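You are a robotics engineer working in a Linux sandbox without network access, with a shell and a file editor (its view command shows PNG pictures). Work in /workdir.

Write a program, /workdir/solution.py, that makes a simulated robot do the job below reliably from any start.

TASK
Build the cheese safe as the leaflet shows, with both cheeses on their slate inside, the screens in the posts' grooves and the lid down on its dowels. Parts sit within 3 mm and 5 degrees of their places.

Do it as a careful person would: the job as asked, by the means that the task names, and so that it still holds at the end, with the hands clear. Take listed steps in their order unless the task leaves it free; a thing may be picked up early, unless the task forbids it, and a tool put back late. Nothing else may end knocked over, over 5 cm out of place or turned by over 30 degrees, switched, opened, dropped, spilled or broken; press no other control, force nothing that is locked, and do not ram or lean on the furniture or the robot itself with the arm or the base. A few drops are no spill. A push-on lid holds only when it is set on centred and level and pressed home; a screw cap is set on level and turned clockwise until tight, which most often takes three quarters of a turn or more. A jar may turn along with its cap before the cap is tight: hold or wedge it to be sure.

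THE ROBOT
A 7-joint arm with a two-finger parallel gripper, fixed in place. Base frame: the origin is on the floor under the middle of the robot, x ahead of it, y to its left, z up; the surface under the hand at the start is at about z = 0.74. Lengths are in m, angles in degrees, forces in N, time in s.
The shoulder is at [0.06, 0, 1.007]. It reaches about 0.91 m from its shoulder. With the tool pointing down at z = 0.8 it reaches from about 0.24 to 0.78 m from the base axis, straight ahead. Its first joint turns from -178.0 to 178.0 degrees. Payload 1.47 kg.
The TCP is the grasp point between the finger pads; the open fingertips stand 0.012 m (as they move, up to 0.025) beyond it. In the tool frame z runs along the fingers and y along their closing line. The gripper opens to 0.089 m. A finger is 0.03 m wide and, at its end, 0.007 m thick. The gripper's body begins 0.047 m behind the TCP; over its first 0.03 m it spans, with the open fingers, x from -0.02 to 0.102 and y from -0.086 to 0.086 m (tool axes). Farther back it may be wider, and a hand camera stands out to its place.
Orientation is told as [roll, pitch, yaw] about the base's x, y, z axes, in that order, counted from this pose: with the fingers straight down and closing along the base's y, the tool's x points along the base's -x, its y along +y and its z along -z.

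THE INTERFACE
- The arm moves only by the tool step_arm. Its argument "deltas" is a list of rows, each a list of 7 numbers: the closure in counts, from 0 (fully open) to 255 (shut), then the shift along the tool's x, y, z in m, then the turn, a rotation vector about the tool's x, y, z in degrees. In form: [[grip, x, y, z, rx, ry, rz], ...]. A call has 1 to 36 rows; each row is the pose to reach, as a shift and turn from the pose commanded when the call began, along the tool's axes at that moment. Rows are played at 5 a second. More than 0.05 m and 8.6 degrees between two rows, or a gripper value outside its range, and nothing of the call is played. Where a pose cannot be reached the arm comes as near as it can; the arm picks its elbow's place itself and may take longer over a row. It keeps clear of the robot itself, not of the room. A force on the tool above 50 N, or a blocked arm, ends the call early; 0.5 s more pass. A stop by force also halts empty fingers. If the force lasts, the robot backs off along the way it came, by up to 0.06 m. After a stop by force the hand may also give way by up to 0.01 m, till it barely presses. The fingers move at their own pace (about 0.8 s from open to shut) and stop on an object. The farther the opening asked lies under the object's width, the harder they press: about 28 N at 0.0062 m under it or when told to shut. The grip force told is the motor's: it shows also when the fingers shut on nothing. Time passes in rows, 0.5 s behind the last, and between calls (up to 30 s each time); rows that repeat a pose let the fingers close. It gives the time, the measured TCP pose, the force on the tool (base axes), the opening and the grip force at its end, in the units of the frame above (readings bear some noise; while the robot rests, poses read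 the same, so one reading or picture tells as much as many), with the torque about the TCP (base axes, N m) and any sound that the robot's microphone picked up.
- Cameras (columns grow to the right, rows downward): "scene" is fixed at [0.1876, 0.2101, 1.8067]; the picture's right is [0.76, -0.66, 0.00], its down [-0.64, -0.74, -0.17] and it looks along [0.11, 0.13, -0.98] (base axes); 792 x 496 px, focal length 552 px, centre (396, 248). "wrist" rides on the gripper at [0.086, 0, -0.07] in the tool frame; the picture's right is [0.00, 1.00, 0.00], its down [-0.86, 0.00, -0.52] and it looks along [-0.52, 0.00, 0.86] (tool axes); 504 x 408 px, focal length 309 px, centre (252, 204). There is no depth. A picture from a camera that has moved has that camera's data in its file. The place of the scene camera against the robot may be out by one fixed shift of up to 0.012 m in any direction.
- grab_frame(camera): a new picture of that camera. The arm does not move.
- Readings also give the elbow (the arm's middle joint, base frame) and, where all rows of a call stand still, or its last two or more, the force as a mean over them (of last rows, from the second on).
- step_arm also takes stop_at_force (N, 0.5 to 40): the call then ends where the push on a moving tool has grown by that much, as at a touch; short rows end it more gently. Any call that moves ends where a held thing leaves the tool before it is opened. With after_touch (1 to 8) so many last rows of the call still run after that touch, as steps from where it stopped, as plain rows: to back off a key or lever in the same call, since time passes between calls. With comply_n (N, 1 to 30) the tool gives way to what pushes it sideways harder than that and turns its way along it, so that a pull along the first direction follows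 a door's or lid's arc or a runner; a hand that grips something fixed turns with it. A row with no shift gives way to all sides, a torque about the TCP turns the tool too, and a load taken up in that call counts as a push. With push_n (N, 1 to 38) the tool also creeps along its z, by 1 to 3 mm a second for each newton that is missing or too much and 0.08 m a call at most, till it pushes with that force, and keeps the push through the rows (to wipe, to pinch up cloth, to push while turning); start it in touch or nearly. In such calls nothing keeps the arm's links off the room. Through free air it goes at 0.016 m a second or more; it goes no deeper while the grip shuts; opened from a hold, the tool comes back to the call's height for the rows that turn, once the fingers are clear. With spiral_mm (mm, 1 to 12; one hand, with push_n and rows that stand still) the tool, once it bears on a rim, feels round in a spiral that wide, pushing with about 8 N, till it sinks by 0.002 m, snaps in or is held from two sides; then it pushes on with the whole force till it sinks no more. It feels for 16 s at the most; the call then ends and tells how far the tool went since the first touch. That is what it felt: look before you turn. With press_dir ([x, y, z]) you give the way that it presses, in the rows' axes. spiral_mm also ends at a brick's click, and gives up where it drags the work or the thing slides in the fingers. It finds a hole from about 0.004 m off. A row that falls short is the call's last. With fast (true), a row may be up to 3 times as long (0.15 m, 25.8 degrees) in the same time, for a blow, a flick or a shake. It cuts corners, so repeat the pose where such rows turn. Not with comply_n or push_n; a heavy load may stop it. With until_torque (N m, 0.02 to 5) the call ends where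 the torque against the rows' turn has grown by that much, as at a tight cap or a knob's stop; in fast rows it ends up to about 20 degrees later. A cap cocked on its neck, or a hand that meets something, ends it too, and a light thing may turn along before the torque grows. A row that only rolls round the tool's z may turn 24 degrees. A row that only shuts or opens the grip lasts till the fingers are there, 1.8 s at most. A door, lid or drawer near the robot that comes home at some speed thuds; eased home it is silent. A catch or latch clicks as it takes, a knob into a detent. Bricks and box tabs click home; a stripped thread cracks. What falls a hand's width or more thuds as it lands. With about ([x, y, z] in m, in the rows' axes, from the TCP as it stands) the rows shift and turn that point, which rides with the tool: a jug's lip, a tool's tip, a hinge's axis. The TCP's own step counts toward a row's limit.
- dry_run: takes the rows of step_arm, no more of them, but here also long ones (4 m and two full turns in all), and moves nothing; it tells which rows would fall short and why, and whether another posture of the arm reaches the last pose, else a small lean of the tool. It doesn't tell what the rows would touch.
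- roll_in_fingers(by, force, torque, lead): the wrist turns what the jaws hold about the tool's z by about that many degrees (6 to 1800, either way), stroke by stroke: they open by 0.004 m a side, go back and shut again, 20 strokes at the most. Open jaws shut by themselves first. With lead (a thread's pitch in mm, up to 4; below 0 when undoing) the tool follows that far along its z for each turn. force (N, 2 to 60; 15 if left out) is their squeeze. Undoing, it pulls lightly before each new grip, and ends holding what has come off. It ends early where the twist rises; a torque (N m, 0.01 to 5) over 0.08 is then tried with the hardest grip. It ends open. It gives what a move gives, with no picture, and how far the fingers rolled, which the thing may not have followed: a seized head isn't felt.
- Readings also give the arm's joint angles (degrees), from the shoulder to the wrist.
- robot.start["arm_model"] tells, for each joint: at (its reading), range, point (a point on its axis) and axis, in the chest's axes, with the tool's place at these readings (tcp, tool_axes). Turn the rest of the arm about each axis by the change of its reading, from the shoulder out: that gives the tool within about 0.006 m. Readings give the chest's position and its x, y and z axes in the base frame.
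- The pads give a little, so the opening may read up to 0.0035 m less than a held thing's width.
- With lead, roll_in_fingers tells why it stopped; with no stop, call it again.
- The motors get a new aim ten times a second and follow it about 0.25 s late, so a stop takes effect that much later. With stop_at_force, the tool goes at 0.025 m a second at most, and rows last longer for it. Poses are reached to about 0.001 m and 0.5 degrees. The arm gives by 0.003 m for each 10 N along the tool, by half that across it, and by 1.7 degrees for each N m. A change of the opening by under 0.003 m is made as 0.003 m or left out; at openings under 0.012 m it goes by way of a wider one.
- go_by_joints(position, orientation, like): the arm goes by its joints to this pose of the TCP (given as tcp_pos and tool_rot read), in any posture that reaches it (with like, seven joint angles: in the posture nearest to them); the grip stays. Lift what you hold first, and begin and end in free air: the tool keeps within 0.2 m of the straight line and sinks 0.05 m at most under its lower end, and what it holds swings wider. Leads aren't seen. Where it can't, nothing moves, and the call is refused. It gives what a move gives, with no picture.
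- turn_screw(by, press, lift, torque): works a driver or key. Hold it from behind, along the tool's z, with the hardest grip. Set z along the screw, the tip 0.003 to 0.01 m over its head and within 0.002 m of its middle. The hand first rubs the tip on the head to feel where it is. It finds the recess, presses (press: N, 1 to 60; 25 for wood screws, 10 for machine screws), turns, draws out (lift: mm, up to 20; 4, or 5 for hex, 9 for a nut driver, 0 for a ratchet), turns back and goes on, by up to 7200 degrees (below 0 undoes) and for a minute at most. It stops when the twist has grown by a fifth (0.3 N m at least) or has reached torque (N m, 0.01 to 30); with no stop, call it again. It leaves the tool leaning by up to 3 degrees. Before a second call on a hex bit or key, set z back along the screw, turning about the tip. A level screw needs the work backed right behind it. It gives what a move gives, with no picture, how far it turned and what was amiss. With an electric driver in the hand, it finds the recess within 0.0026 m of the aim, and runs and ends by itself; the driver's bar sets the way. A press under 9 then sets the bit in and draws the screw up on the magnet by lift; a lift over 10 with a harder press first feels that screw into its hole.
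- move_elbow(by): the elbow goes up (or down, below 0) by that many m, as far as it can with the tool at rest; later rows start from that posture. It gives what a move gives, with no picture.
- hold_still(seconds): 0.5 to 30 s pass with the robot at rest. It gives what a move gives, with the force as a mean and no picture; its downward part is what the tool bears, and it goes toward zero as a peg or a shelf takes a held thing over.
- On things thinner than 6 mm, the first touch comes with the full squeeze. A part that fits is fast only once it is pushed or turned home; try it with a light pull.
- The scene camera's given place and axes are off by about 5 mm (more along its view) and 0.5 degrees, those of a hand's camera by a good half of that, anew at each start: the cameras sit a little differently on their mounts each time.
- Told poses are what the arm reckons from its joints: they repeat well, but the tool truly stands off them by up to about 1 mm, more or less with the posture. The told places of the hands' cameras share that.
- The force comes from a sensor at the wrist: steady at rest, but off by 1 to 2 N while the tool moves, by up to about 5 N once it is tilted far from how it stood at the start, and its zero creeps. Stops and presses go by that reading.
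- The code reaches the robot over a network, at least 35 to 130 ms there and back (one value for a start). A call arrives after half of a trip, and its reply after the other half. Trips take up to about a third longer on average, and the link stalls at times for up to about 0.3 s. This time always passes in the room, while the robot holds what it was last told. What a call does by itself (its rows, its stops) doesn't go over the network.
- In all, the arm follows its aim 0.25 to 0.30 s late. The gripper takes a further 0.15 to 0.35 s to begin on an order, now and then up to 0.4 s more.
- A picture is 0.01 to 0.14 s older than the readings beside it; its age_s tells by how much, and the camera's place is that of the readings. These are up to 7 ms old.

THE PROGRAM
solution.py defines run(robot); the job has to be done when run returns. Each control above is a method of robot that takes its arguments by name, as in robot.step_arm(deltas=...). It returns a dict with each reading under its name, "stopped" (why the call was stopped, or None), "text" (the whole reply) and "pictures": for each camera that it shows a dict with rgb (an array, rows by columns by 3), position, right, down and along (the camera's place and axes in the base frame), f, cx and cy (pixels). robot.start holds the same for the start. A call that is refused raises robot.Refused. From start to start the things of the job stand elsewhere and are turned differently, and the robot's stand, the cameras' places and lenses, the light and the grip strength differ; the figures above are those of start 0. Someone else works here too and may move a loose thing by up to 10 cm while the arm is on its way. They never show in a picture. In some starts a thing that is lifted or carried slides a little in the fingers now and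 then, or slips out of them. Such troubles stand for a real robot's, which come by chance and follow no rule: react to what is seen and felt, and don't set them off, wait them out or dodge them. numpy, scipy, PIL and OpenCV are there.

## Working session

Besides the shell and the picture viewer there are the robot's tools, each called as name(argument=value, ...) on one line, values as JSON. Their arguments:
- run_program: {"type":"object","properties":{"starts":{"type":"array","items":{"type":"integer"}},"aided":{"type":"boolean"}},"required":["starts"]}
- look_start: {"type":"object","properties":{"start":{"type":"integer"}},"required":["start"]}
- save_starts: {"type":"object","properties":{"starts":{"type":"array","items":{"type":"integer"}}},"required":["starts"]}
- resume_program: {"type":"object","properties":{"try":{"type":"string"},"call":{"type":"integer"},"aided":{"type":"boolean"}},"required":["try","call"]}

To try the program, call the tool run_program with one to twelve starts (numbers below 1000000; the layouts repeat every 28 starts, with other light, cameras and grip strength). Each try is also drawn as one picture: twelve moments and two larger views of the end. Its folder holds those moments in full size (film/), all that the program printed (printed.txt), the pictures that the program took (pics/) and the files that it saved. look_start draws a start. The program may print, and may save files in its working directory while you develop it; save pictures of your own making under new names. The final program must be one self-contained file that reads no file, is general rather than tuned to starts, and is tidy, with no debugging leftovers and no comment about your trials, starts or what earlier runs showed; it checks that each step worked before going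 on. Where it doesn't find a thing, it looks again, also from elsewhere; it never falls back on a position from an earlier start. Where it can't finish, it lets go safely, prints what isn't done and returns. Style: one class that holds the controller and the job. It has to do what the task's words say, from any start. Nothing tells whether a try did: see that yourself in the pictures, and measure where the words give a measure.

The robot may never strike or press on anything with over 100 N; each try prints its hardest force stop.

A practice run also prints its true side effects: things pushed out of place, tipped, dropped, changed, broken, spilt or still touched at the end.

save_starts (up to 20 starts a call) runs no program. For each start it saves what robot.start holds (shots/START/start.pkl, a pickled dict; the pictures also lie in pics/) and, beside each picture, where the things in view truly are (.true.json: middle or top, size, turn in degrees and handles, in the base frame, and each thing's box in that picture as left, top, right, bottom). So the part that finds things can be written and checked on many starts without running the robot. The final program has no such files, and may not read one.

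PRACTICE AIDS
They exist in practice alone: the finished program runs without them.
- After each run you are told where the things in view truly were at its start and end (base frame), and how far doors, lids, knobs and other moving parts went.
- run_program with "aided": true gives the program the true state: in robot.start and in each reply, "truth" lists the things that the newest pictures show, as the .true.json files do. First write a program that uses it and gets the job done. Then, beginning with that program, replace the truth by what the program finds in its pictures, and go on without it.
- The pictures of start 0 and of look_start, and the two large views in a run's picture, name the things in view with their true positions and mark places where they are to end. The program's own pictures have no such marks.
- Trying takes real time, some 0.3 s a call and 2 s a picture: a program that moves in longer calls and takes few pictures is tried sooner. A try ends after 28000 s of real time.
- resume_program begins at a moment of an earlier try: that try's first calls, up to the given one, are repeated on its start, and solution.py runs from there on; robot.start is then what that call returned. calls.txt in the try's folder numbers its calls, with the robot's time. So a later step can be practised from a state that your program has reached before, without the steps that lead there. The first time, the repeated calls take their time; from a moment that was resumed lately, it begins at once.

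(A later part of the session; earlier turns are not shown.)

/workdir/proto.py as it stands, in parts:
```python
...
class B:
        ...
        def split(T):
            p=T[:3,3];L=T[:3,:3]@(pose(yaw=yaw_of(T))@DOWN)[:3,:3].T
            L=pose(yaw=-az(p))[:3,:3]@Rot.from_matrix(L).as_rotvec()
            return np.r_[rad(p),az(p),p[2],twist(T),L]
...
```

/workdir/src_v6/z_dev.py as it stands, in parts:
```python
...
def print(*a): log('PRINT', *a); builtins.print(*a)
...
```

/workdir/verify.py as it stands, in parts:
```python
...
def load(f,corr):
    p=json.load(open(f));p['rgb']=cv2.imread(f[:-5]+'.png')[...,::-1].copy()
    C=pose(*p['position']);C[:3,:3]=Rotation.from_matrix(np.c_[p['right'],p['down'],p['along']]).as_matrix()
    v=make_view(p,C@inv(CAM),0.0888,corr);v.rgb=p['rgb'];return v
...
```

```bash
cd /workdir; python verify.py runs/048_*
```

```text
048_start111   label 3.8 posts 0.4mm/0.5d slate 0.5mm/0.1d round 1.1mm/0.0d square 1.6mm/0.0d screens 1.3mm/0.6d minq 0.75
048_start112   label 4.1 posts 1.1mm/1.0d slate 0.9mm/0.2d round 1.5mm/0.0d square 0.4mm/0.3d screens 2.2mm/1.1d minq 0.80
048_start113   label 3.6 posts 0.8mm/0.7d slate 1.0mm/0.2d round 0.7mm/0.0d square 1.9mm/0.4d screens 1.9mm/0.4d minq 0.86
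048_start114   label 4.4 posts 0.8mm/0.5d slate 0.7mm/0.1d round 0.8mm/0.0d square 1.1mm/0.0d screens 1.7mm/0.2d minq 0.85
048_start115   label 3.1 posts 0.8mm/0.4d slate 0.9mm/0.5d round 0.8mm/0.0d square 1.3mm/0.8d screens 1.5mm/0.8d minq 0.77
048_start116   label 4.0 posts 0.9mm/0.5d slate 0.5mm/0.2d round 1.5mm/0.0d square 0.8mm/0.0d screens 1.9mm/0.3d minq 0.73
048_start117   label 3.6 posts 1.0mm/1.8d slate 0.5mm/0.3d round 0.1mm/0.0d square 1.2mm/0.8d screens 1.9mm/0.4d minq 0.78
048_start118   label 3.6 posts 0.7mm/1.3d slate 0.9mm/0.0d round 0.2mm/0.0d square 1.8mm/0.5d screens 1.7mm/0.6d minq 0.81
048_start119   label 3.1 posts 0.8mm/0.6d slate 0.5mm/0.2d round 0.9mm/0.0d square 0.3mm/0.6d screens 1.6mm/0.7d minq 0.79
```

View /tmp/m.jpg

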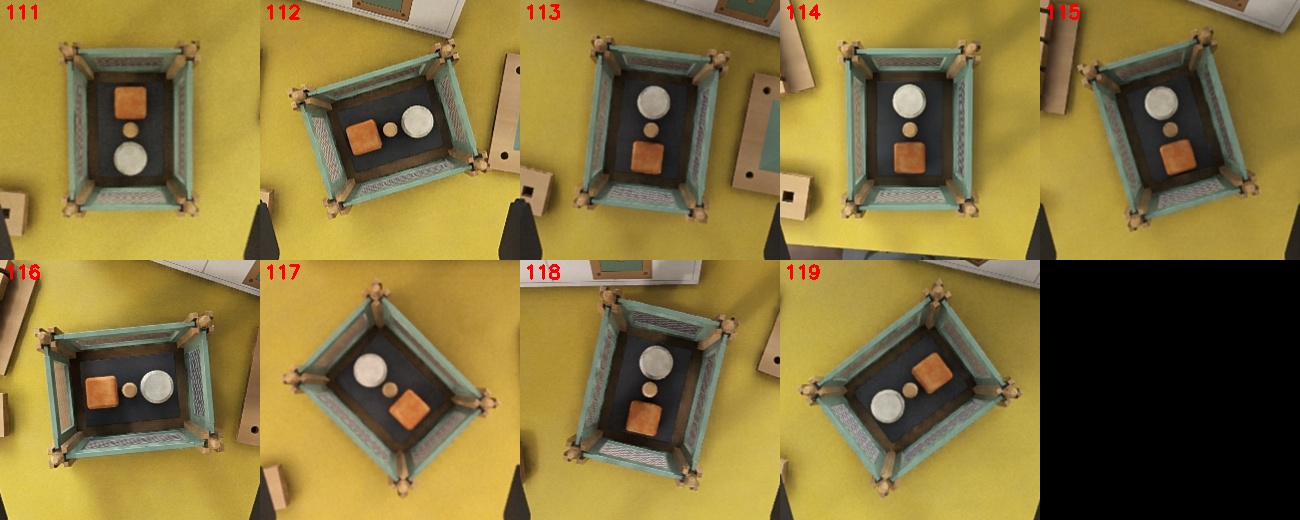

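run_program(starts=[120,121,122,123,124,125,126,127,128])

```text
start 120: the program ran to its end; ended at 639 s after 348 calls; force stops 0; side effects: none; picture: runs/049_start120/film.png
truly, at the start (base frame, m): cheese safe base middle [0.482, 0.165, 0.75], turned -93.0 degrees; grooved post middle [0.305, 0.534, 0.818], turned -86.0 degrees; grooved post middle [0.309, 0.476, 0.818], turned -86.0 degrees; grooved post middle [0.312, 0.418, 0.818], turned -86.0 degrees; grooved post middle [0.316, 0.36, 0.818], turned -86.0 degrees; short screen middle [0.435, 0.492, 0.805], turned -93.0 degrees; short screen middle [0.475, 0.49, 0.805], turned -93.0 degrees; long screen middle [0.515, 0.488, 0.805], turned -93.0 degrees; long screen middle [0.555, 0.486, 0.805], turned -93.0 degrees; cheese slate middle [0.392, -0.046, 0.775], turned -165.0 degrees; round cheese middle [0.453, -0.167, 0.755], turned 28.0 degrees; square cheese middle [0.442, -0.253, 0.753], turned -101.0 degrees; cheese safe lid middle [0.615, -0.128, 0.762], turned 9.0 degrees
truly, at the end (base frame, m): cheese safe base middle [0.481, 0.165, 0.75], turned -93.0 degrees; grooved post middle [0.412, 0.084, 0.818], turned -93.0 degrees; grooved post middle [0.421, 0.254, 0.818], turned 177.0 degrees; grooved post middle [0.542, 0.077, 0.818], turned 177.0 degrees; grooved post middle [0.551, 0.247, 0.818], turned 177.0 degrees; long screen middle [0.417, 0.169, 0.817], turned -93.0 degrees; cheese safe lid middle [0.482, 0.165, 0.897], turned 86.0 degrees
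The cheese safe is built.

start 121: the program ran to its end; ended at 587 s after 343 calls; force stops 0; side effects: none; picture: runs/049_start121/film.png
truly, at the start (base frame, m): cheese safe base middle [0.345, 0.394, 0.75], turned -60.0 degrees; grooved post middle [0.025, 0.624, 0.818], turned -42.0 degrees; grooved post middle [0.068, 0.585, 0.818], turned -42.0 degrees; grooved post middle [0.111, 0.546, 0.818], turned -42.0 degrees; grooved post middle [0.154, 0.507, 0.818], turned -42.0 degrees; short screen middle [0.216, 0.627, 0.805], turned -43.0 degrees; short screen middle [0.243, 0.657, 0.805], turned -43.0 degrees; long screen middle [0.27, 0.686, 0.805], turned -43.0 degrees; long screen middle [0.297, 0.715, 0.805], turned -43.0 degrees; cheese slate middle [0.421, 0.141, 0.775], turned 98.0 degrees; round cheese middle [0.451, -0.014, 0.755], turned -127.0 degrees; square cheese middle [0.534, 0.01, 0.753], turned -65.0 degrees; cheese safe lid middle [0.585, 0.224, 0.762], turned -54.0 degrees; cheese safe leaflet middle [0.683, 0.497, 0.873], turned -64.0 degrees
truly, at the end (base frame, m): cheese safe base middle [0.345, 0.394, 0.75], turned -60.0 degrees; grooved post middle [0.332, 0.288, 0.818], turned -61.0 degrees; grooved post middle [0.246, 0.435, 0.818], turned -150.0 degrees; grooved post middle [0.444, 0.354, 0.818], turned -150.0 degrees; grooved post middle [0.359, 0.5, 0.818], turned -150.0 degrees; short screen middle [0.303, 0.468, 0.817], turned 31.0 degrees; long screen middle [0.29, 0.361, 0.817], turned -60.0 degrees; cheese slate middle [0.345, 0.394, 0.795], turned 120.0 degrees; round cheese middle [0.326, 0.428, 0.781], turned 22.0 degrees; cheese safe lid middle [0.344, 0.394, 0.897], turned -60.0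 degrees; cheese safe leaflet middle [0.683, 0.497, 0.873], turned -64.0 degrees
The cheese safe is built.

start 122: the program ran to its end; ended at 574 s after 316 calls; force stops 0; side effects: none; picture: runs/049_start122/film.png
truly, at the start (base frame, m): cheese safe base middle [0.385, 0.32, 0.75], turned 128.0 degrees; grooved post middle [0.081, 0.595, 0.818], turned -45.0 degrees; grooved post middle [0.123, 0.554, 0.818], turned -45.0 degrees; grooved post middle [0.164, 0.513, 0.818], turned -45.0 degrees; grooved post middle [0.205, 0.472, 0.818], turned -45.0 degrees; short screen middle [0.308, 0.564, 0.805], turned -40.0 degrees; short screen middle [0.333, 0.595, 0.805], turned -40.0 degrees; long screen middle [0.359, 0.626, 0.805], turned -40.0 degrees; long screen middle [0.385, 0.656, 0.805], turned -40.0 degrees; cheese slate middle [0.417, 0.098, 0.775], turned -59.0 degrees; round cheese middle [0.365, 0.016, 0.755], turned 131.0 degrees; square cheese middle [0.457, -0.06, 0.753], turned -107.0 degrees; cheese safe lid middle [0.639, 0.101, 0.762], turned -136.0 degrees; cheese safe leaflet middle [0.688, 0.524, 0.873], turned -55.0 degrees; screen holder middle [0.346, 0.61, 0.754], turned -40.0 degrees
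truly, at the end (base frame, m): cheese safe base middle [0.384, 0.32, 0.75], turned 128.0 degrees; grooved post middle [0.385, 0.212, 0.818], turned -52.0 degrees; grooved post middle [0.281, 0.347, 0.818], turned -142.0 degrees; grooved post middle [0.488, 0.292, 0.818], turned -142.0 degrees; grooved post middle [0.384, 0.427, 0.818], turned -142.0 degrees; cheese safe lid middle [0.384, 0.319, 0.897], turned -52.0 degrees
The cheese safe is built.

start 123: the program ran to its end; ended at 585 s after 328 calls; force stops 0; side effects: none; picture: runs/049_start123/film.png
truly, at the start (base frame, m): cheese safe base middle [0.351, 0.339, 0.75], turned -123.0 degrees; grooved post middle [0.061, 0.526, 0.818], turned -50.0 degrees; grooved post middle [0.098, 0.482, 0.818], turned -50.0 degrees; grooved post middle [0.135, 0.437, 0.818], turned -50.0 degrees; grooved post middle [0.173, 0.393, 0.818], turned -50.0 degrees; short screen middle [0.178, 0.526, 0.805], turned -39.0 degrees; short screen middle [0.204, 0.557, 0.805], turned -39.0 degrees; long screen middle [0.229, 0.588, 0.805], turned -39.0 degrees; long screen middle [0.254, 0.619, 0.805], turned -39.0 degrees; cheese slate middle [0.452, 0.112, 0.775], turned -43.0 degrees; round cheese middle [0.567, 0.051, 0.755], turned 64.0 degrees; square cheese middle [0.729, 0.131, 0.753], turned 78.0 degrees; cheese safe lid middle [0.62, 0.274, 0.762], turned -36.0 degrees
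truly, at the end (base frame, m): cheese safe base middle [0.351, 0.338, 0.75], turned -123.0 degrees; grooved post middle [0.25, 0.302, 0.818], turned -33.0 degrees; grooved post middle [0.359, 0.232, 0.818], turned -124.0 degrees; grooved post middle [0.342, 0.445, 0.818], turned -123.0 degrees; grooved post middle [0.452, 0.375, 0.818], turned -122.0 degrees; short screen middle [0.305, 0.267, 0.817], turned -32.0 degrees; cheese safe lid middle [0.352, 0.339, 0.897], turned 57.0 degrees
The cheese safe is built.

start 124: the program ran to its end; ended at 592 s after 333 calls; force stops 0; side effects: none; picture: runs/049_start124/film.png
truly, at the start (base frame, m): cheese safe base middle [0.384, 0.402, 0.75], turned 25.0 degrees; grooved post middle [0.011, 0.616, 0.818], turned -35.0 degrees; grooved post middle [0.058, 0.583, 0.818], turned -35.0 degrees; grooved post middle [0.106, 0.549, 0.818], turned -35.0 degrees; grooved post middle [0.153, 0.516, 0.818], turned -35.0 degrees; short screen middle [0.154, 0.633, 0.805], turned -52.0 degrees; short screen middle [0.186, 0.657, 0.805], turned -52.0 degrees; long screen middle [0.217, 0.682, 0.805], turned -52.0 degrees; long screen middle [0.249, 0.706, 0.805], turned -52.0 degrees; cheese slate middle [0.455, 0.107, 0.775], turned -59.0 degrees; round cheese middle [0.496, -0.022, 0.755], turned 128.0 degrees; square cheese middle [0.632, 0.06, 0.753], turned -50.0 degrees; cheese safe lid middle [0.577, 0.219, 0.762], turned -46.0 degrees; post holder middle [0.082, 0.566, 0.75], turned -35.0 degrees; screen holder middle [0.201, 0.669, 0.754], turned -52.0 degrees; cheese safe leaflet middle [0.561, 0.625, 0.873], turned -40.0 degrees
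truly, at the end (base frame, m): cheese safe base middle [0.384, 0.402, 0.75], turned 25.0 degrees; grooved post middle [0.334, 0.307, 0.818], turned -66.0 degrees; grooved post middle [0.28, 0.426, 0.818], turned -155.0 degrees; grooved post middle [0.488, 0.378, 0.818], turned -156.0 degrees; grooved post middle [0.435, 0.496, 0.818], turned -155.0 degrees; short screen middle [0.306, 0.367, 0.817], turned -66.0 degrees; cheese safe lid middle [0.384, 0.402, 0.897], turned 24.0 degrees; cheese safe leaflet middle [0.561, 0.625, 0.873], turned -40.0 degrees
The cheese safe is built.

start 125: the program ran to its end; ended at 596 s after 329 calls; force stops 0; side effects: none; picture: runs/049_start125/film.png
truly, at the start (base frame, m): cheese safe base middle [0.446, 0.39, 0.75], turned 75.0 degrees; grooved post middle [0.108, 0.568, 0.818], turned -53.0 degrees; grooved post middle [0.142, 0.521, 0.818], turned -53.0 degrees; grooved post middle [0.177, 0.475, 0.818], turned -53.0 degrees; grooved post middle [0.212, 0.428, 0.818], turned -53.0 degrees; short screen middle [0.244, 0.567, 0.805], turned -55.0 degrees; short screen middle [0.276, 0.59, 0.805], turned -55.0 degrees; long screen middle [0.309, 0.613, 0.805], turned -55.0 degrees; long screen middle [0.342, 0.636, 0.805], turned -55.0 degrees; cheese slate middle [0.426, 0.091, 0.775], turned 130.0 degrees; round cheese middle [0.287, 0.2, 0.755], turned -165.0 degrees; square cheese middle [0.591, -0.019, 0.753], turned -69.0 degrees; cheese safe lid middle [0.653, 0.189, 0.762], turned -31.0 degrees; post holder middle [0.16, 0.498, 0.75], turned -53.0 degrees; screen holder middle [0.293, 0.601, 0.754], turned -55.0 degrees
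truly, at the end (base frame, m): cheese safe base middle [0.446, 0.39, 0.75], turned 76.0 degrees; grooved post middle [0.362, 0.324, 0.818], turned -15.0 degrees; grooved post middle [0.488, 0.292, 0.818], turned -105.0 degrees; grooved post middle [0.405, 0.489, 0.818], turned -104.0 degrees; grooved post middle [0.531, 0.456, 0.818], turned -104.0 degrees; cheese safe lid middle [0.447, 0.391, 0.897], turned 76.0 degrees; cheese safe leaflet middle [0.705, 0.516, 0.873], turned -46.0 degrees
The cheese safe is built.

start 126: the program ran to its end; ended at 628 s after 345 calls; force stops 0; side effects: none; picture: runs/049_start126/film.png
truly, at the start (base frame, m): cheese safe base middle [0.366, 0.494, 0.75], turned 33.0 degrees; grooved post middle [-0.084, 0.595, 0.818], turned -40.0 degrees; grooved post middle [-0.04, 0.557, 0.818], turned -40.0 degrees; grooved post middle [0.004, 0.52, 0.818], turned -40.0 degrees; grooved post middle [0.048, 0.482, 0.818], turned -40.0 degrees; short screen middle [0.131, 0.651, 0.805], turned -51.0 degrees; short screen middle [0.162, 0.676, 0.805], turned -51.0 degrees; long screen middle [0.193, 0.701, 0.805], turned -51.0 degrees; long screen middle [0.225, 0.726, 0.805], turned -51.0 degrees; cheese slate middle [0.407, 0.152, 0.775], turned -35.0 degrees; round cheese middle [0.548, 0.084, 0.755], turned 26.0 degrees; square cheese middle [0.512, 0.207, 0.753], turned 174.0 degrees; cheese safe lid middle [0.607, 0.311, 0.762], turned -44.0 degrees
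truly, at the end (base frame, m): cheese safe base middle [0.366, 0.494, 0.75], turned 33.0 degrees; grooved post middle [0.331, 0.392, 0.818], turned -56.0 degrees; grooved post middle [0.473, 0.486, 0.818], turned -147.0 degrees; grooved post middle [0.401, 0.595, 0.818], turned -146.0 degrees; cheese safe lid middle [0.367, 0.493, 0.897], turned 33.0 degrees; cheese safe leaflet middle [0.579, 0.656, 0.873], turned -38.0 degrees
square cheese: the arm was stopped (stopped in row 18: the held thing left the tool; the commanded pose is now the measured one); trying again
The cheese safe is built.

start 127: the program ran to its end; ended at 541 s after 312 calls; force stops 0; side effects: none; picture: runs/049_start127/film.png
truly, at the start (base frame, m): cheese safe base middle [0.381, 0.318, 0.75], turned -121.0 degrees; grooved post middle [0.053, 0.537, 0.818], turned -31.0 degrees; grooved post middle [0.103, 0.507, 0.818], turned -31.0 degrees; grooved post middle [0.153, 0.477, 0.818], turned -31.0 degrees; grooved post middle [0.202, 0.447, 0.818], turned -31.0 degrees; short screen middle [0.266, 0.554, 0.805], turned -33.0 degrees; short screen middle [0.287, 0.588, 0.805], turned -33.0 degrees; long screen middle [0.309, 0.621, 0.805], turned -33.0 degrees; long screen middle [0.331, 0.655, 0.805], turned -33.0 degrees; cheese slate middle [0.529, 0.125, 0.775], turned -72.0 degrees; round cheese middle [0.495, -0.015, 0.755], turned 159.0 degrees; square cheese middle [0.613, 0.028, 0.753], turned 65.0 degrees; cheese safe lid middle [0.757, 0.209, 0.762], turned 57.0 degrees
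truly, at the end (base frame, m): cheese safe base middle [0.381, 0.318, 0.75], turned -121.0 degrees; grooved post middle [0.281, 0.278, 0.818], turned -31.0 degrees; grooved post middle [0.394, 0.212, 0.818], turned -122.0 degrees; grooved post middle [0.368, 0.424, 0.818], turned -121.0 degrees; grooved post middle [0.48, 0.358, 0.818], turned -120.0 degrees; cheese safe lid middle [0.381, 0.318, 0.897], turned 59.0 degrees
The cheese safe is built.

start 128: the program ran to its end; ended at 595 s after 344 calls; force stops 0; side effects: none; picture: runs/049_start128/film.png
truly, at the start (base frame, m): cheese safe base middle [0.416, 0.263, 0.75], turned 15.0 degrees; grooved post middle [0.248, 0.566, 0.818], turned -92.0 degrees; grooved post middle [0.245, 0.508, 0.818], turned -92.0 degrees; grooved post middle [0.243, 0.45, 0.818], turned -92.0 degrees; grooved post middle [0.241, 0.392, 0.818], turned -92.0 degrees; short screen middle [0.384, 0.502, 0.805], turned -72.0 degrees; short screen middle [0.422, 0.515, 0.805], turned -72.0 degrees; long screen middle [0.46, 0.527, 0.805], turned -72.0 degrees; long screen middle [0.498, 0.539, 0.805], turned -72.0 degrees; cheese slate middle [0.508, 0.039, 0.775], turned 6.0 degrees; round cheese middle [0.416, -0.124, 0.755], turned 70.0 degrees; square cheese middle [0.547, -0.122, 0.753], turned 147.0 degrees; cheese safe lid middle [0.757, 0.051, 0.762], turned 10.0 degrees
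truly, at the end (base frame, m): cheese safe base middle [0.416, 0.263, 0.75], turned 15.0 degrees; grooved post middle [0.351, 0.177, 0.818], turned -165.0 degrees; grooved post middle [0.317, 0.303, 0.818], turned -165.0 degrees; grooved post middle [0.515, 0.222, 0.818], turned -164.0 degrees; grooved post middle [0.481, 0.348, 0.818], turned -165.0 degrees; cheese safe lid middle [0.417, 0.262, 0.897], turned 15.0 degrees; cheese safe leaflet middle [0.725, 0.398, 0.873], turned -67.0 degrees
lid: the arm was stopped (stopped in row 1: the held thing left the tool; the commanded pose is now the measured one); trying again
The cheese safe is built.
```

```bash
cd /workdir; python verify.py runs/049_*; for s in 047_start105 048_start111 048_start114 048_start117 048_start119 049_start126; do echo $s $(grep -n grab_frame runs/$s/calls.txt | tail -14 | cut -d: -f1 | tr '\n' ' '); done; python - <<'E'
import pickle
d=pickle.load(open('/workdir/runs/046_start63/L090.pkl','rb'))
print([t for t in d['truth'] if 'cheese' in t['name'].split()[-1]])
E
grep -h "discover.*cheese" runs/*/log.txt | grep -o "tilt [0-9]*')" | sort | uniq -c
```

```text
049_start120   label 3.1 posts 0.9mm/1.3d slate 1.3mm/0.3d round 1.6mm/0.0d square 1.0mm/0.9d screens 1.7mm/0.6d minq 0.78
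049_start121   label 2.9 posts 0.8mm/0.8d slate 0.2mm/0.0d round 1.0mm/0.0d square 1.5mm/0.2d screens 1.8mm/0.3d minq 0.81
049_start122   label 3.2 posts 0.8mm/0.9d slate 0.7mm/0.1d round 0.3mm/0.0d square 1.1mm/0.1d screens 1.5mm/0.4d minq 0.82
049_start123   label 3.1 posts 0.8mm/0.8d slate 1.2mm/0.4d round 1.1mm/0.0d square 1.0mm/1.0d screens 1.6mm/0.5d minq 0.75
049_start124   label 3.7 posts 0.7mm/1.0d slate 1.3mm/0.1d round 0.3mm/0.0d square 0.6mm/0.5d screens 1.6mm/0.4d minq 0.79
049_start125   label 3.9 posts 0.9mm/0.8d slate 1.2mm/0.4d round 1.0mm/0.0d square 1.0mm/0.7d screens 2.3mm/0.8d minq 0.76
049_start126   label 3.7 posts 0.9mm/1.2d slate 0.5mm/0.2d round 1.2mm/0.0d square 1.5mm/0.9d screens 1.5mm/0.3d minq 0.75
049_start127   label 3.6 posts 0.8mm/1.3d slate 1.5mm/0.1d round 0.8mm/0.0d square 0.7mm/1.4d screens 1.5mm/0.6d minq 0.77
049_start128   label 3.6 posts 1.1mm/0.5d slate 1.2mm/0.1d round 0.5mm/0.0d square 0.6mm/0.4d screens 1.7mm/0.6d minq 0.84
047_start105 372 374 380 382 384 387 392 395 399 402 407 409 411 414
048_start111 324 326 328 331 335 338 342 345 347 349 354 356 358 361
048_start114 326 328 334 336 338 341 345 348 353 356 361 363 365 369
048_start117 341 343 345 348 351 354 359 362 364 366 371 373 375 378
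048_start119 332 334 336 339 344 347 352 355 357 359 364 367 370 374
049_start126 305 307 309 312 316 319 324 327 329 331 336 338 340 343
[{'name': 'round cheese', 'centre': [0.329, 0.479, 0.781], 'size': [0.044, 0.044, 0.031], 'yaw': 174.0, 'tilt': 0, 'foot_top_z': [0.766, 0.797]}, {'name': 'square cheese', 'centre': [0.404, 0.485, 0.779], 'size': [0.042, 0.042, 0.026], 'yaw': -85.0, 'tilt': 0, 'foot_top_z': [0.766, 0.792]}]
    246 tilt 0')
      1 tilt 1')
     12 tilt 160')
      2 tilt 180')
      1 tilt 4')
      6 tilt 52')
      1 tilt 53')
      1 tilt 59')
      8 tilt 90')
```

View /tmp/m.jpg

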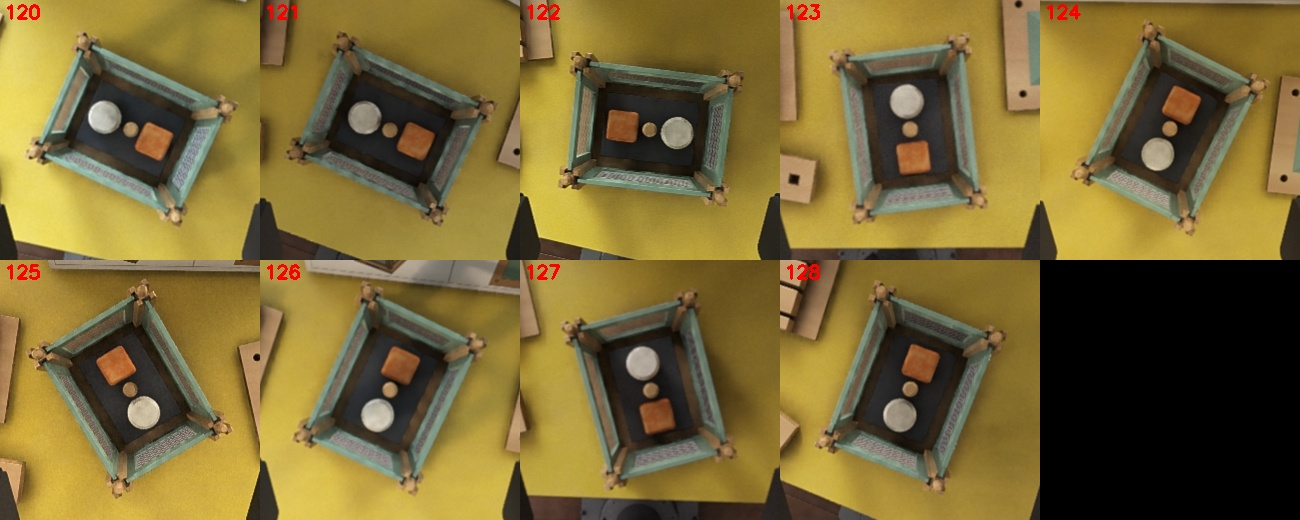

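```bash
cd /workdir && cp solution.py final_047.py && cat > solution.py <<'E'
def run(robot):
    for t in robot.start.get("truth", []):
        if t["name"] in ("round cheese", "square cheese", "cheese slate", "cheese safe base"):
            print(t["name"], t["centre"], "yaw", t["yaw"], "tilt", t["tilt"])
E
```

```text
(no output)
```

resume_program(try="049_start126", call=307, aided=true)

```text
start 126: the program ran to its end; ended at 563 s after 0 calls; force stops 0; side effects: none; picture: runs/050_start126/film.png
truly, at the start (base frame, m): cheese safe base middle [0.366, 0.494, 0.75], turned 33.0 degrees; grooved post middle [-0.084, 0.595, 0.818], turned -40.0 degrees; grooved post middle [-0.04, 0.557, 0.818], turned -40.0 degrees; grooved post middle [0.004, 0.52, 0.818], turned -40.0 degrees; grooved post middle [0.048, 0.482, 0.818], turned -40.0 degrees; short screen middle [0.131, 0.651, 0.805], turned -51.0 degrees; short screen middle [0.162, 0.676, 0.805], turned -51.0 degrees; long screen middle [0.193, 0.701, 0.805], turned -51.0 degrees; long screen middle [0.225, 0.726, 0.805], turned -51.0 degrees; cheese slate middle [0.407, 0.152, 0.775], turned -35.0 degrees; round cheese middle [0.548, 0.084, 0.755], turned 26.0 degrees; square cheese middle [0.512, 0.207, 0.753], turned 174.0 degrees; cheese safe lid middle [0.607, 0.311, 0.762], turned -44.0 degrees
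truly, at the end (base frame, m): cheese safe base middle [0.366, 0.494, 0.75], turned 33.0 degrees; grooved post middle [0.331, 0.392, 0.818], turned -57.0 degrees; grooved post middle [0.259, 0.501, 0.818], turned -147.0 degrees; grooved post middle [0.473, 0.486, 0.818], turned -147.0 degrees; grooved post middle [0.401, 0.595, 0.818], turned -146.0 degrees; short screen middle [0.437, 0.54, 0.817], turned -57.0 degrees; short screen middle [0.295, 0.447, 0.817], turned -57.0 degrees; long screen middle [0.33, 0.547, 0.817], turned -147.0 degrees; long screen middle [0.401, 0.438, 0.817], turned -146.0 degrees; cheese slate middle [0.367, 0.494, 0.795], turned 33.0 degrees; round cheese middle [0.334, 0.472, 0.781], turned 97.0 degrees; square cheese middle [0.396, 0.514, 0.779], turned -147.0 degrees; cheese safe lid middle [0.607, 0.311, 0.762], turned -44.0 degrees; cheese safe leaflet middle [0.579, 0.656, 0.873], turned -38.0 degrees
cheese safe base [0.366, 0.494, 0.75] yaw 33.0 tilt 0
cheese slate [0.367, 0.494, 0.795] yaw 33.0 tilt 0
round cheese [0.334, 0.472, 0.781] yaw 97.0 tilt 0
square cheese [0.396, 0.514, 0.779] yaw -147.0 tilt 0
```

resume_program(try="048_start119", call=334, aided=true)

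```text
start 119: the program ran to its end; ended at 586 s after 0 calls; force stops 0; side effects: none; picture: runs/051_start119/film.png
truly, at the start (base frame, m): cheese safe base middle [0.367, 0.481, 0.75], turned 5.0 degrees; grooved post middle [-0.01, 0.614, 0.818], turned -46.0 degrees; grooved post middle [0.03, 0.572, 0.818], turned -46.0 degrees; grooved post middle [0.07, 0.53, 0.818], turned -46.0 degrees; grooved post middle [0.11, 0.488, 0.818], turned -46.0 degrees; short screen middle [0.109, 0.677, 0.805], turned -51.0 degrees; short screen middle [0.141, 0.702, 0.805], turned -51.0 degrees; long screen middle [0.172, 0.727, 0.805], turned -51.0 degrees; long screen middle [0.203, 0.752, 0.805], turned -51.0 degrees; cheese slate middle [0.427, 0.216, 0.775], turned -43.0 degrees; round cheese middle [0.408, 0.107, 0.755], turned 138.0 degrees; square cheese middle [0.504, 0.055, 0.753], turned -42.0 degrees; cheese safe lid middle [0.632, 0.267, 0.762], turned -136.0 degrees; post holder middle [0.05, 0.551, 0.75], turned -46.0 degrees
truly, at the end (base frame, m): cheese safe base middle [0.367, 0.481, 0.75], turned 5.0 degrees; grooved post middle [0.287, 0.409, 0.818], turned 5.0 degrees; grooved post middle [0.457, 0.424, 0.818], turned -175.0 degrees; grooved post middle [0.277, 0.539, 0.818], turned -85.0 degrees; grooved post middle [0.447, 0.553, 0.818], turned -85.0 degrees; short screen middle [0.452, 0.488, 0.817], turned -86.0 degrees; short screen middle [0.282, 0.473, 0.817], turned -86.0 degrees; long screen middle [0.362, 0.547, 0.817], turned -175.0 degrees; long screen middle [0.372, 0.417, 0.817], turned -175.0 degrees; cheese slate middle [0.367, 0.482, 0.795], turned 5.0 degrees; round cheese middle [0.33,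 0.479, 0.781], turned 153.0 degrees; square cheese middle [0.405, 0.485, 0.779], turned 4.0 degrees; cheese safe lid middle [0.632, 0.267, 0.762], turned -136.0 degrees; cheese safe leaflet middle [0.666, 0.581, 0.873], turned -46.0 degrees
cheese safe base [0.367, 0.481, 0.75] yaw 5.0 tilt 0
cheese slate [0.367, 0.482, 0.795] yaw 5.0 tilt 0
round cheese [0.33, 0.479, 0.781] yaw 153.0 tilt 0
square cheese [0.405, 0.485, 0.779] yaw 4.0 tilt 0
```

resume_program(try="048_start117", call=343, aided=true)

```text
start 117: the program ran to its end; ended at 623 s after 0 calls; force stops 0; side effects: none; picture: runs/052_start117/film.png
truly, at the start (base frame, m): cheese safe base middle [0.486, 0.437, 0.75], turned -89.0 degrees; grooved post middle [0.099, 0.559, 0.818], turned -33.0 degrees; grooved post middle [0.147, 0.527, 0.818], turned -33.0 degrees; grooved post middle [0.196, 0.495, 0.818], turned -33.0 degrees; grooved post middle [0.244, 0.463, 0.818], turned -33.0 degrees; short screen middle [0.269, 0.622, 0.805], turned -22.0 degrees; short screen middle [0.284, 0.659, 0.805], turned -22.0 degrees; long screen middle [0.299, 0.696, 0.805], turned -22.0 degrees; long screen middle [0.314, 0.733, 0.805], turned -22.0 degrees; cheese slate middle [0.553, 0.125, 0.775], turned -111.0 degrees; round cheese middle [0.416, 0.248, 0.755], turned 22.0 degrees; square cheese middle [0.668, 0.062, 0.753], turned 47.0 degrees; cheese safe lid middle [0.724, 0.232, 0.762], turned -40.0 degrees; post holder middle [0.172, 0.511, 0.75], turned -33.0 degrees
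truly, at the end (base frame, m): cheese safe base middle [0.486, 0.437, 0.75], turned -89.0 degrees; grooved post middle [0.421, 0.351, 0.818], turned -90.0 degrees; grooved post middle [0.552, 0.352, 0.818], turned 180.0 degrees; grooved post middle [0.42, 0.521, 0.818], turned -88.0 degrees; grooved post middle [0.55, 0.522, 0.818], turned -89.0 degrees; short screen middle [0.485, 0.522, 0.817], turned 0.0 degrees; short screen middle [0.487, 0.351, 0.817], turned 1.0 degrees; long screen middle [0.551, 0.437, 0.817], turned 91.0 degrees; long screen middle [0.421, 0.435, 0.817], turned -90.0 degrees; cheese slate middle [0.486, 0.437, 0.795], turned -89.0 degrees; round cheese middle [0.486, 0.475, 0.781], turned 125.0 degrees; square cheese middle [0.486, 0.398, 0.779], turned -89.0 degrees; cheese safe lid middle [0.724, 0.232, 0.762], turned -40.0 degrees; cheese safe leaflet middle [0.752, 0.589, 0.873], turned -45.0 degrees
cheese safe base [0.486, 0.437, 0.75] yaw -89.0 tilt 0
cheese slate [0.486, 0.437, 0.795] yaw -89.0 tilt 0
round cheese [0.486, 0.475, 0.781] yaw 125.0 tilt 0
square cheese [0.486, 0.398, 0.779] yaw -89.0 tilt 0
```

resume_program(try="048_start114", call=336, aided=true)

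```text
start 114: the program ran to its end; ended at 589 s after 0 calls; force stops 0; side effects: none; picture: runs/053_start114/film.png
truly, at the start (base frame, m): cheese safe base middle [0.446, 0.338, 0.75], turned -139.0 degrees; grooved post middle [0.163, 0.556, 0.818], turned -58.0 degrees; grooved post middle [0.193, 0.506, 0.818], turned -58.0 degrees; grooved post middle [0.224, 0.457, 0.818], turned -58.0 degrees; grooved post middle [0.254, 0.408, 0.818], turned -58.0 degrees; short screen middle [0.34, 0.542, 0.805], turned -33.0 degrees; short screen middle [0.362, 0.576, 0.805], turned -33.0 degrees; long screen middle [0.384, 0.609, 0.805], turned -33.0 degrees; long screen middle [0.406, 0.643, 0.805], turned -33.0 degrees; cheese slate middle [0.604, 0.166, 0.775], turned -45.0 degrees; round cheese middle [0.567, 0.022, 0.755], turned -171.0 degrees; square cheese middle [0.433, 0.121, 0.753], turned -83.0 degrees; cheese safe lid middle [0.816, 0.24, 0.762], turned -150.0 degrees; post holder middle [0.208, 0.482, 0.75], turned -58.0 degrees; screen holder middle [0.373, 0.592, 0.754], turned -33.0 degrees
truly, at the end (base frame, m): cheese safe base middle [0.446, 0.338, 0.75], turned -139.0 degrees; grooved post middle [0.339, 0.331, 0.818], turned -48.0 degrees; grooved post middle [0.425, 0.234, 0.818], turned -139.0 degrees; grooved post middle [0.466, 0.443, 0.818], turned -139.0 degrees; grooved post middle [0.553, 0.346, 0.818], turned 41.0 degrees; short screen middle [0.509, 0.395, 0.817], turned -49.0 degrees; short screen middle [0.382, 0.283, 0.817], turned -48.0 degrees; long screen middle [0.49, 0.29, 0.817], turned 41.0 degrees; long screen middle [0.403, 0.387, 0.817], turned 42.0 degrees; cheese slate middle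 [0.447, 0.339, 0.795], turned 42.0 degrees; round cheese middle [0.475, 0.364, 0.781], turned -88.0 degrees; square cheese middle [0.417, 0.313, 0.779], turned -48.0 degrees; cheese safe lid middle [0.816, 0.24, 0.762], turned -150.0 degrees; post holder middle [0.208, 0.482, 0.75], turned -58.0 degrees
cheese safe base [0.446, 0.338, 0.75] yaw -139.0 tilt 0
cheese slate [0.447, 0.339, 0.795] yaw 42.0 tilt 0
round cheese [0.475, 0.364, 0.781] yaw -88.0 tilt 0
square cheese [0.417, 0.313, 0.779] yaw -48.0 tilt 0
```

resume_program(try="048_start111", call=326, aided=true)

```text
start 111: the program ran to its end; ended at 578 s after 0 calls; force stops 0; side effects: none; picture: runs/054_start111/film.png
truly, at the start (base frame, m): cheese safe base middle [0.444, 0.266, 0.75], turned 35.0 degrees; grooved post middle [0.153, 0.501, 0.818], turned -61.0 degrees; grooved post middle [0.181, 0.45, 0.818], turned -61.0 degrees; grooved post middle [0.208, 0.399, 0.818], turned -61.0 degrees; grooved post middle [0.236, 0.348, 0.818], turned -61.0 degrees; short screen middle [0.323, 0.544, 0.805], turned -38.0 degrees; short screen middle [0.348, 0.575, 0.805], turned -38.0 degrees; long screen middle [0.372, 0.607, 0.805], turned -38.0 degrees; long screen middle [0.396, 0.639, 0.805], turned -38.0 degrees; cheese slate middle [0.479, 0.038, 0.775], turned -58.0 degrees; round cheese middle [0.371, 0.098, 0.755], turned 34.0 degrees; square cheese middle [0.53, -0.085, 0.753], turned -175.0 degrees; cheese safe lid middle [0.699, 0.071, 0.762], turned 22.0 degrees
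truly, at the end (base frame, m): cheese safe base middle [0.443, 0.265, 0.75], turned 35.0 degrees; grooved post middle [0.336, 0.27, 0.818], turned -56.0 degrees; grooved post middle [0.411, 0.163, 0.818], turned -145.0 degrees; grooved post middle [0.475, 0.367, 0.818], turned -144.0 degrees; grooved post middle [0.55, 0.261, 0.818], turned 35.0 degrees; short screen middle [0.513, 0.315, 0.817], turned -55.0 degrees; short screen middle [0.373, 0.216, 0.817], turned -55.0 degrees; long screen middle [0.48, 0.212, 0.817], turned 35.0 degrees; long screen middle [0.406, 0.318, 0.817], turned -145.0 degrees; cheese slate middle [0.444, 0.265, 0.795], turned 35.0 degrees; round cheese middle [0.411, 0.243, 0.781], turned 65.0 degrees; square cheese middle [0.474, 0.286, 0.779], turned -145.0 degrees; cheese safe lid middle [0.608, 0.03, 0.762], turned 22.0 degrees
cheese safe base [0.443, 0.265, 0.75] yaw 35.0 tilt 0
cheese slate [0.444, 0.265, 0.795] yaw 35.0 tilt 0
round cheese [0.411, 0.243, 0.781] yaw 65.0 tilt 0
square cheese [0.474, 0.286, 0.779] yaw -145.0 tilt 0
```

resume_program(try="047_start105", call=382, aided=true)

```text
start 105: the program ran to its end; ended at 694 s after 0 calls; force stops 0; side effects: none; picture: runs/055_start105/film.png
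truly, at the start (base frame, m): cheese safe base middle [0.453, 0.357, 0.75], turned 15.0 degrees; grooved post middle [0.168, 0.626, 0.818], turned -51.0 degrees; grooved post middle [0.205, 0.58, 0.818], turned -51.0 degrees; grooved post middle [0.241, 0.535, 0.818], turned -51.0 degrees; grooved post middle [0.277, 0.49, 0.818], turned -51.0 degrees; short screen middle [0.365, 0.552, 0.805], turned -36.0 degrees; short screen middle [0.389, 0.585, 0.805], turned -36.0 degrees; long screen middle [0.412, 0.617, 0.805], turned -36.0 degrees; long screen middle [0.436, 0.649, 0.805], turned -36.0 degrees; cheese slate middle [0.537, 0.147, 0.775], turned -29.0 degrees; round cheese middle [0.594, 0.022, 0.755], turned -20.0 degrees; square cheese middle [0.526, -0.049, 0.753], turned 91.0 degrees; cheese safe lid middle [0.768, 0.202, 0.762], turned -44.0 degrees; post holder middle [0.223, 0.558, 0.75], turned -51.0 degrees
truly, at the end (base frame, m): cheese safe base middle [0.453, 0.357, 0.75], turned 15.0 degrees; grooved post middle [0.388, 0.272, 0.818], turned -75.0 degrees; grooved post middle [0.353, 0.397, 0.818], turned -164.0 degrees; grooved post middle [0.551, 0.317, 0.818], turned -165.0 degrees; grooved post middle [0.518, 0.442, 0.818], turned -165.0 degrees; short screen middle [0.534, 0.379, 0.817], turned 105.0 degrees; short screen middle [0.371, 0.335, 0.817], turned 105.0 degrees; long screen middle [0.436, 0.419, 0.817], turned -165.0 degrees; long screen middle [0.47, 0.295, 0.817], turned 15.0 degrees; cheese slate middle [0.452, 0.357, 0.795], turned 15.0 degrees; round cheese middle [0.416, 0.347, 0.781], turned 27.0 degrees; square cheese middle [0.489, 0.367, 0.779], turned -165.0 degrees; cheese safe lid middle [0.768, 0.202,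 0.762], turned -44.0 degrees
cheese safe base [0.453, 0.357, 0.75] yaw 15.0 tilt 0
cheese slate [0.452, 0.357, 0.795] yaw 15.0 tilt 0
round cheese [0.416, 0.347, 0.781] yaw 27.0 tilt 0
square cheese [0.489, 0.367, 0.779] yaw -165.0 tilt 0
```

```bash
cd /workdir && head -3 solution.py && cp final_047.py solution.py && md5sum solution.py final.py && md5sum runs/04[789]_*/solution.py | cut -d' ' -f1 | sort | uniq -c && python -c "import solution; print(solution.run)" && grep -c "open(\|pickle\|truth" solution.py; echo "--- mishaps in the 28 tries"; grep -v "is built" runs/04[789]_*/printed.txt | cut -c1-130; echo "--- built:" $(grep -l "is built" runs/04[789]_*/printed.txt | wc -l) "tries with a slip:" $(grep -l "slipped out\|left the tool" runs/04[789]_*/printed.txt | wc -l)
```

```text
def run(robot):
    for t in robot.start.get("truth", []):
        if t["name"] in ("round cheese", "square cheese", "cheese slate", "cheese safe base"):
c0da373ab054cf0f92e1858681288bb2  solution.py
c0da373ab054cf0f92e1858681288bb2  final.py
     28 c0da373ab054cf0f92e1858681288bb2
<function run at 0x7fa5a332e8e0>
0
--- mishaps in the 28 tries
runs/047_start105/printed.txt:round cheese: the arm was stopped (stopped in row 9: the held thing left the tool; the commanded pos
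runs/047_start105/printed.txt:square cheese: it has moved; trying again
runs/047_start105/printed.txt:short screen: it slipped out; trying again
runs/048_start111/printed.txt:square cheese: the arm was stopped (stopped in row 4: the held thing left the tool; the commanded po
runs/048_start111/printed.txt:lid: it has moved; trying again
runs/048_start114/printed.txt:round cheese: the arm was stopped (stopped in row 12: the held thing left the tool; the commanded po
runs/048_start116/printed.txt:post: it slipped out; trying again
runs/048_start117/printed.txt:square cheese: the arm was stopped (stopped in row 16: the held thing left the tool; the commanded p
runs/048_start118/printed.txt:slate: the arm was stopped (stopped in row 5: the held thing left the tool; the commanded pose is no
runs/048_start119/printed.txt:round cheese: the arm was stopped (stopped in row 13: the held thing left the tool; the commanded po
runs/049_start126/printed.txt:square cheese: the arm was stopped (stopped in row 18: the held thing left the tool; the commanded p
runs/049_start128/printed.txt:lid: the arm was stopped (stopped in row 1: the held thing left the tool; the commanded pose is now 
--- built: 28 tries with a slip: 9
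```

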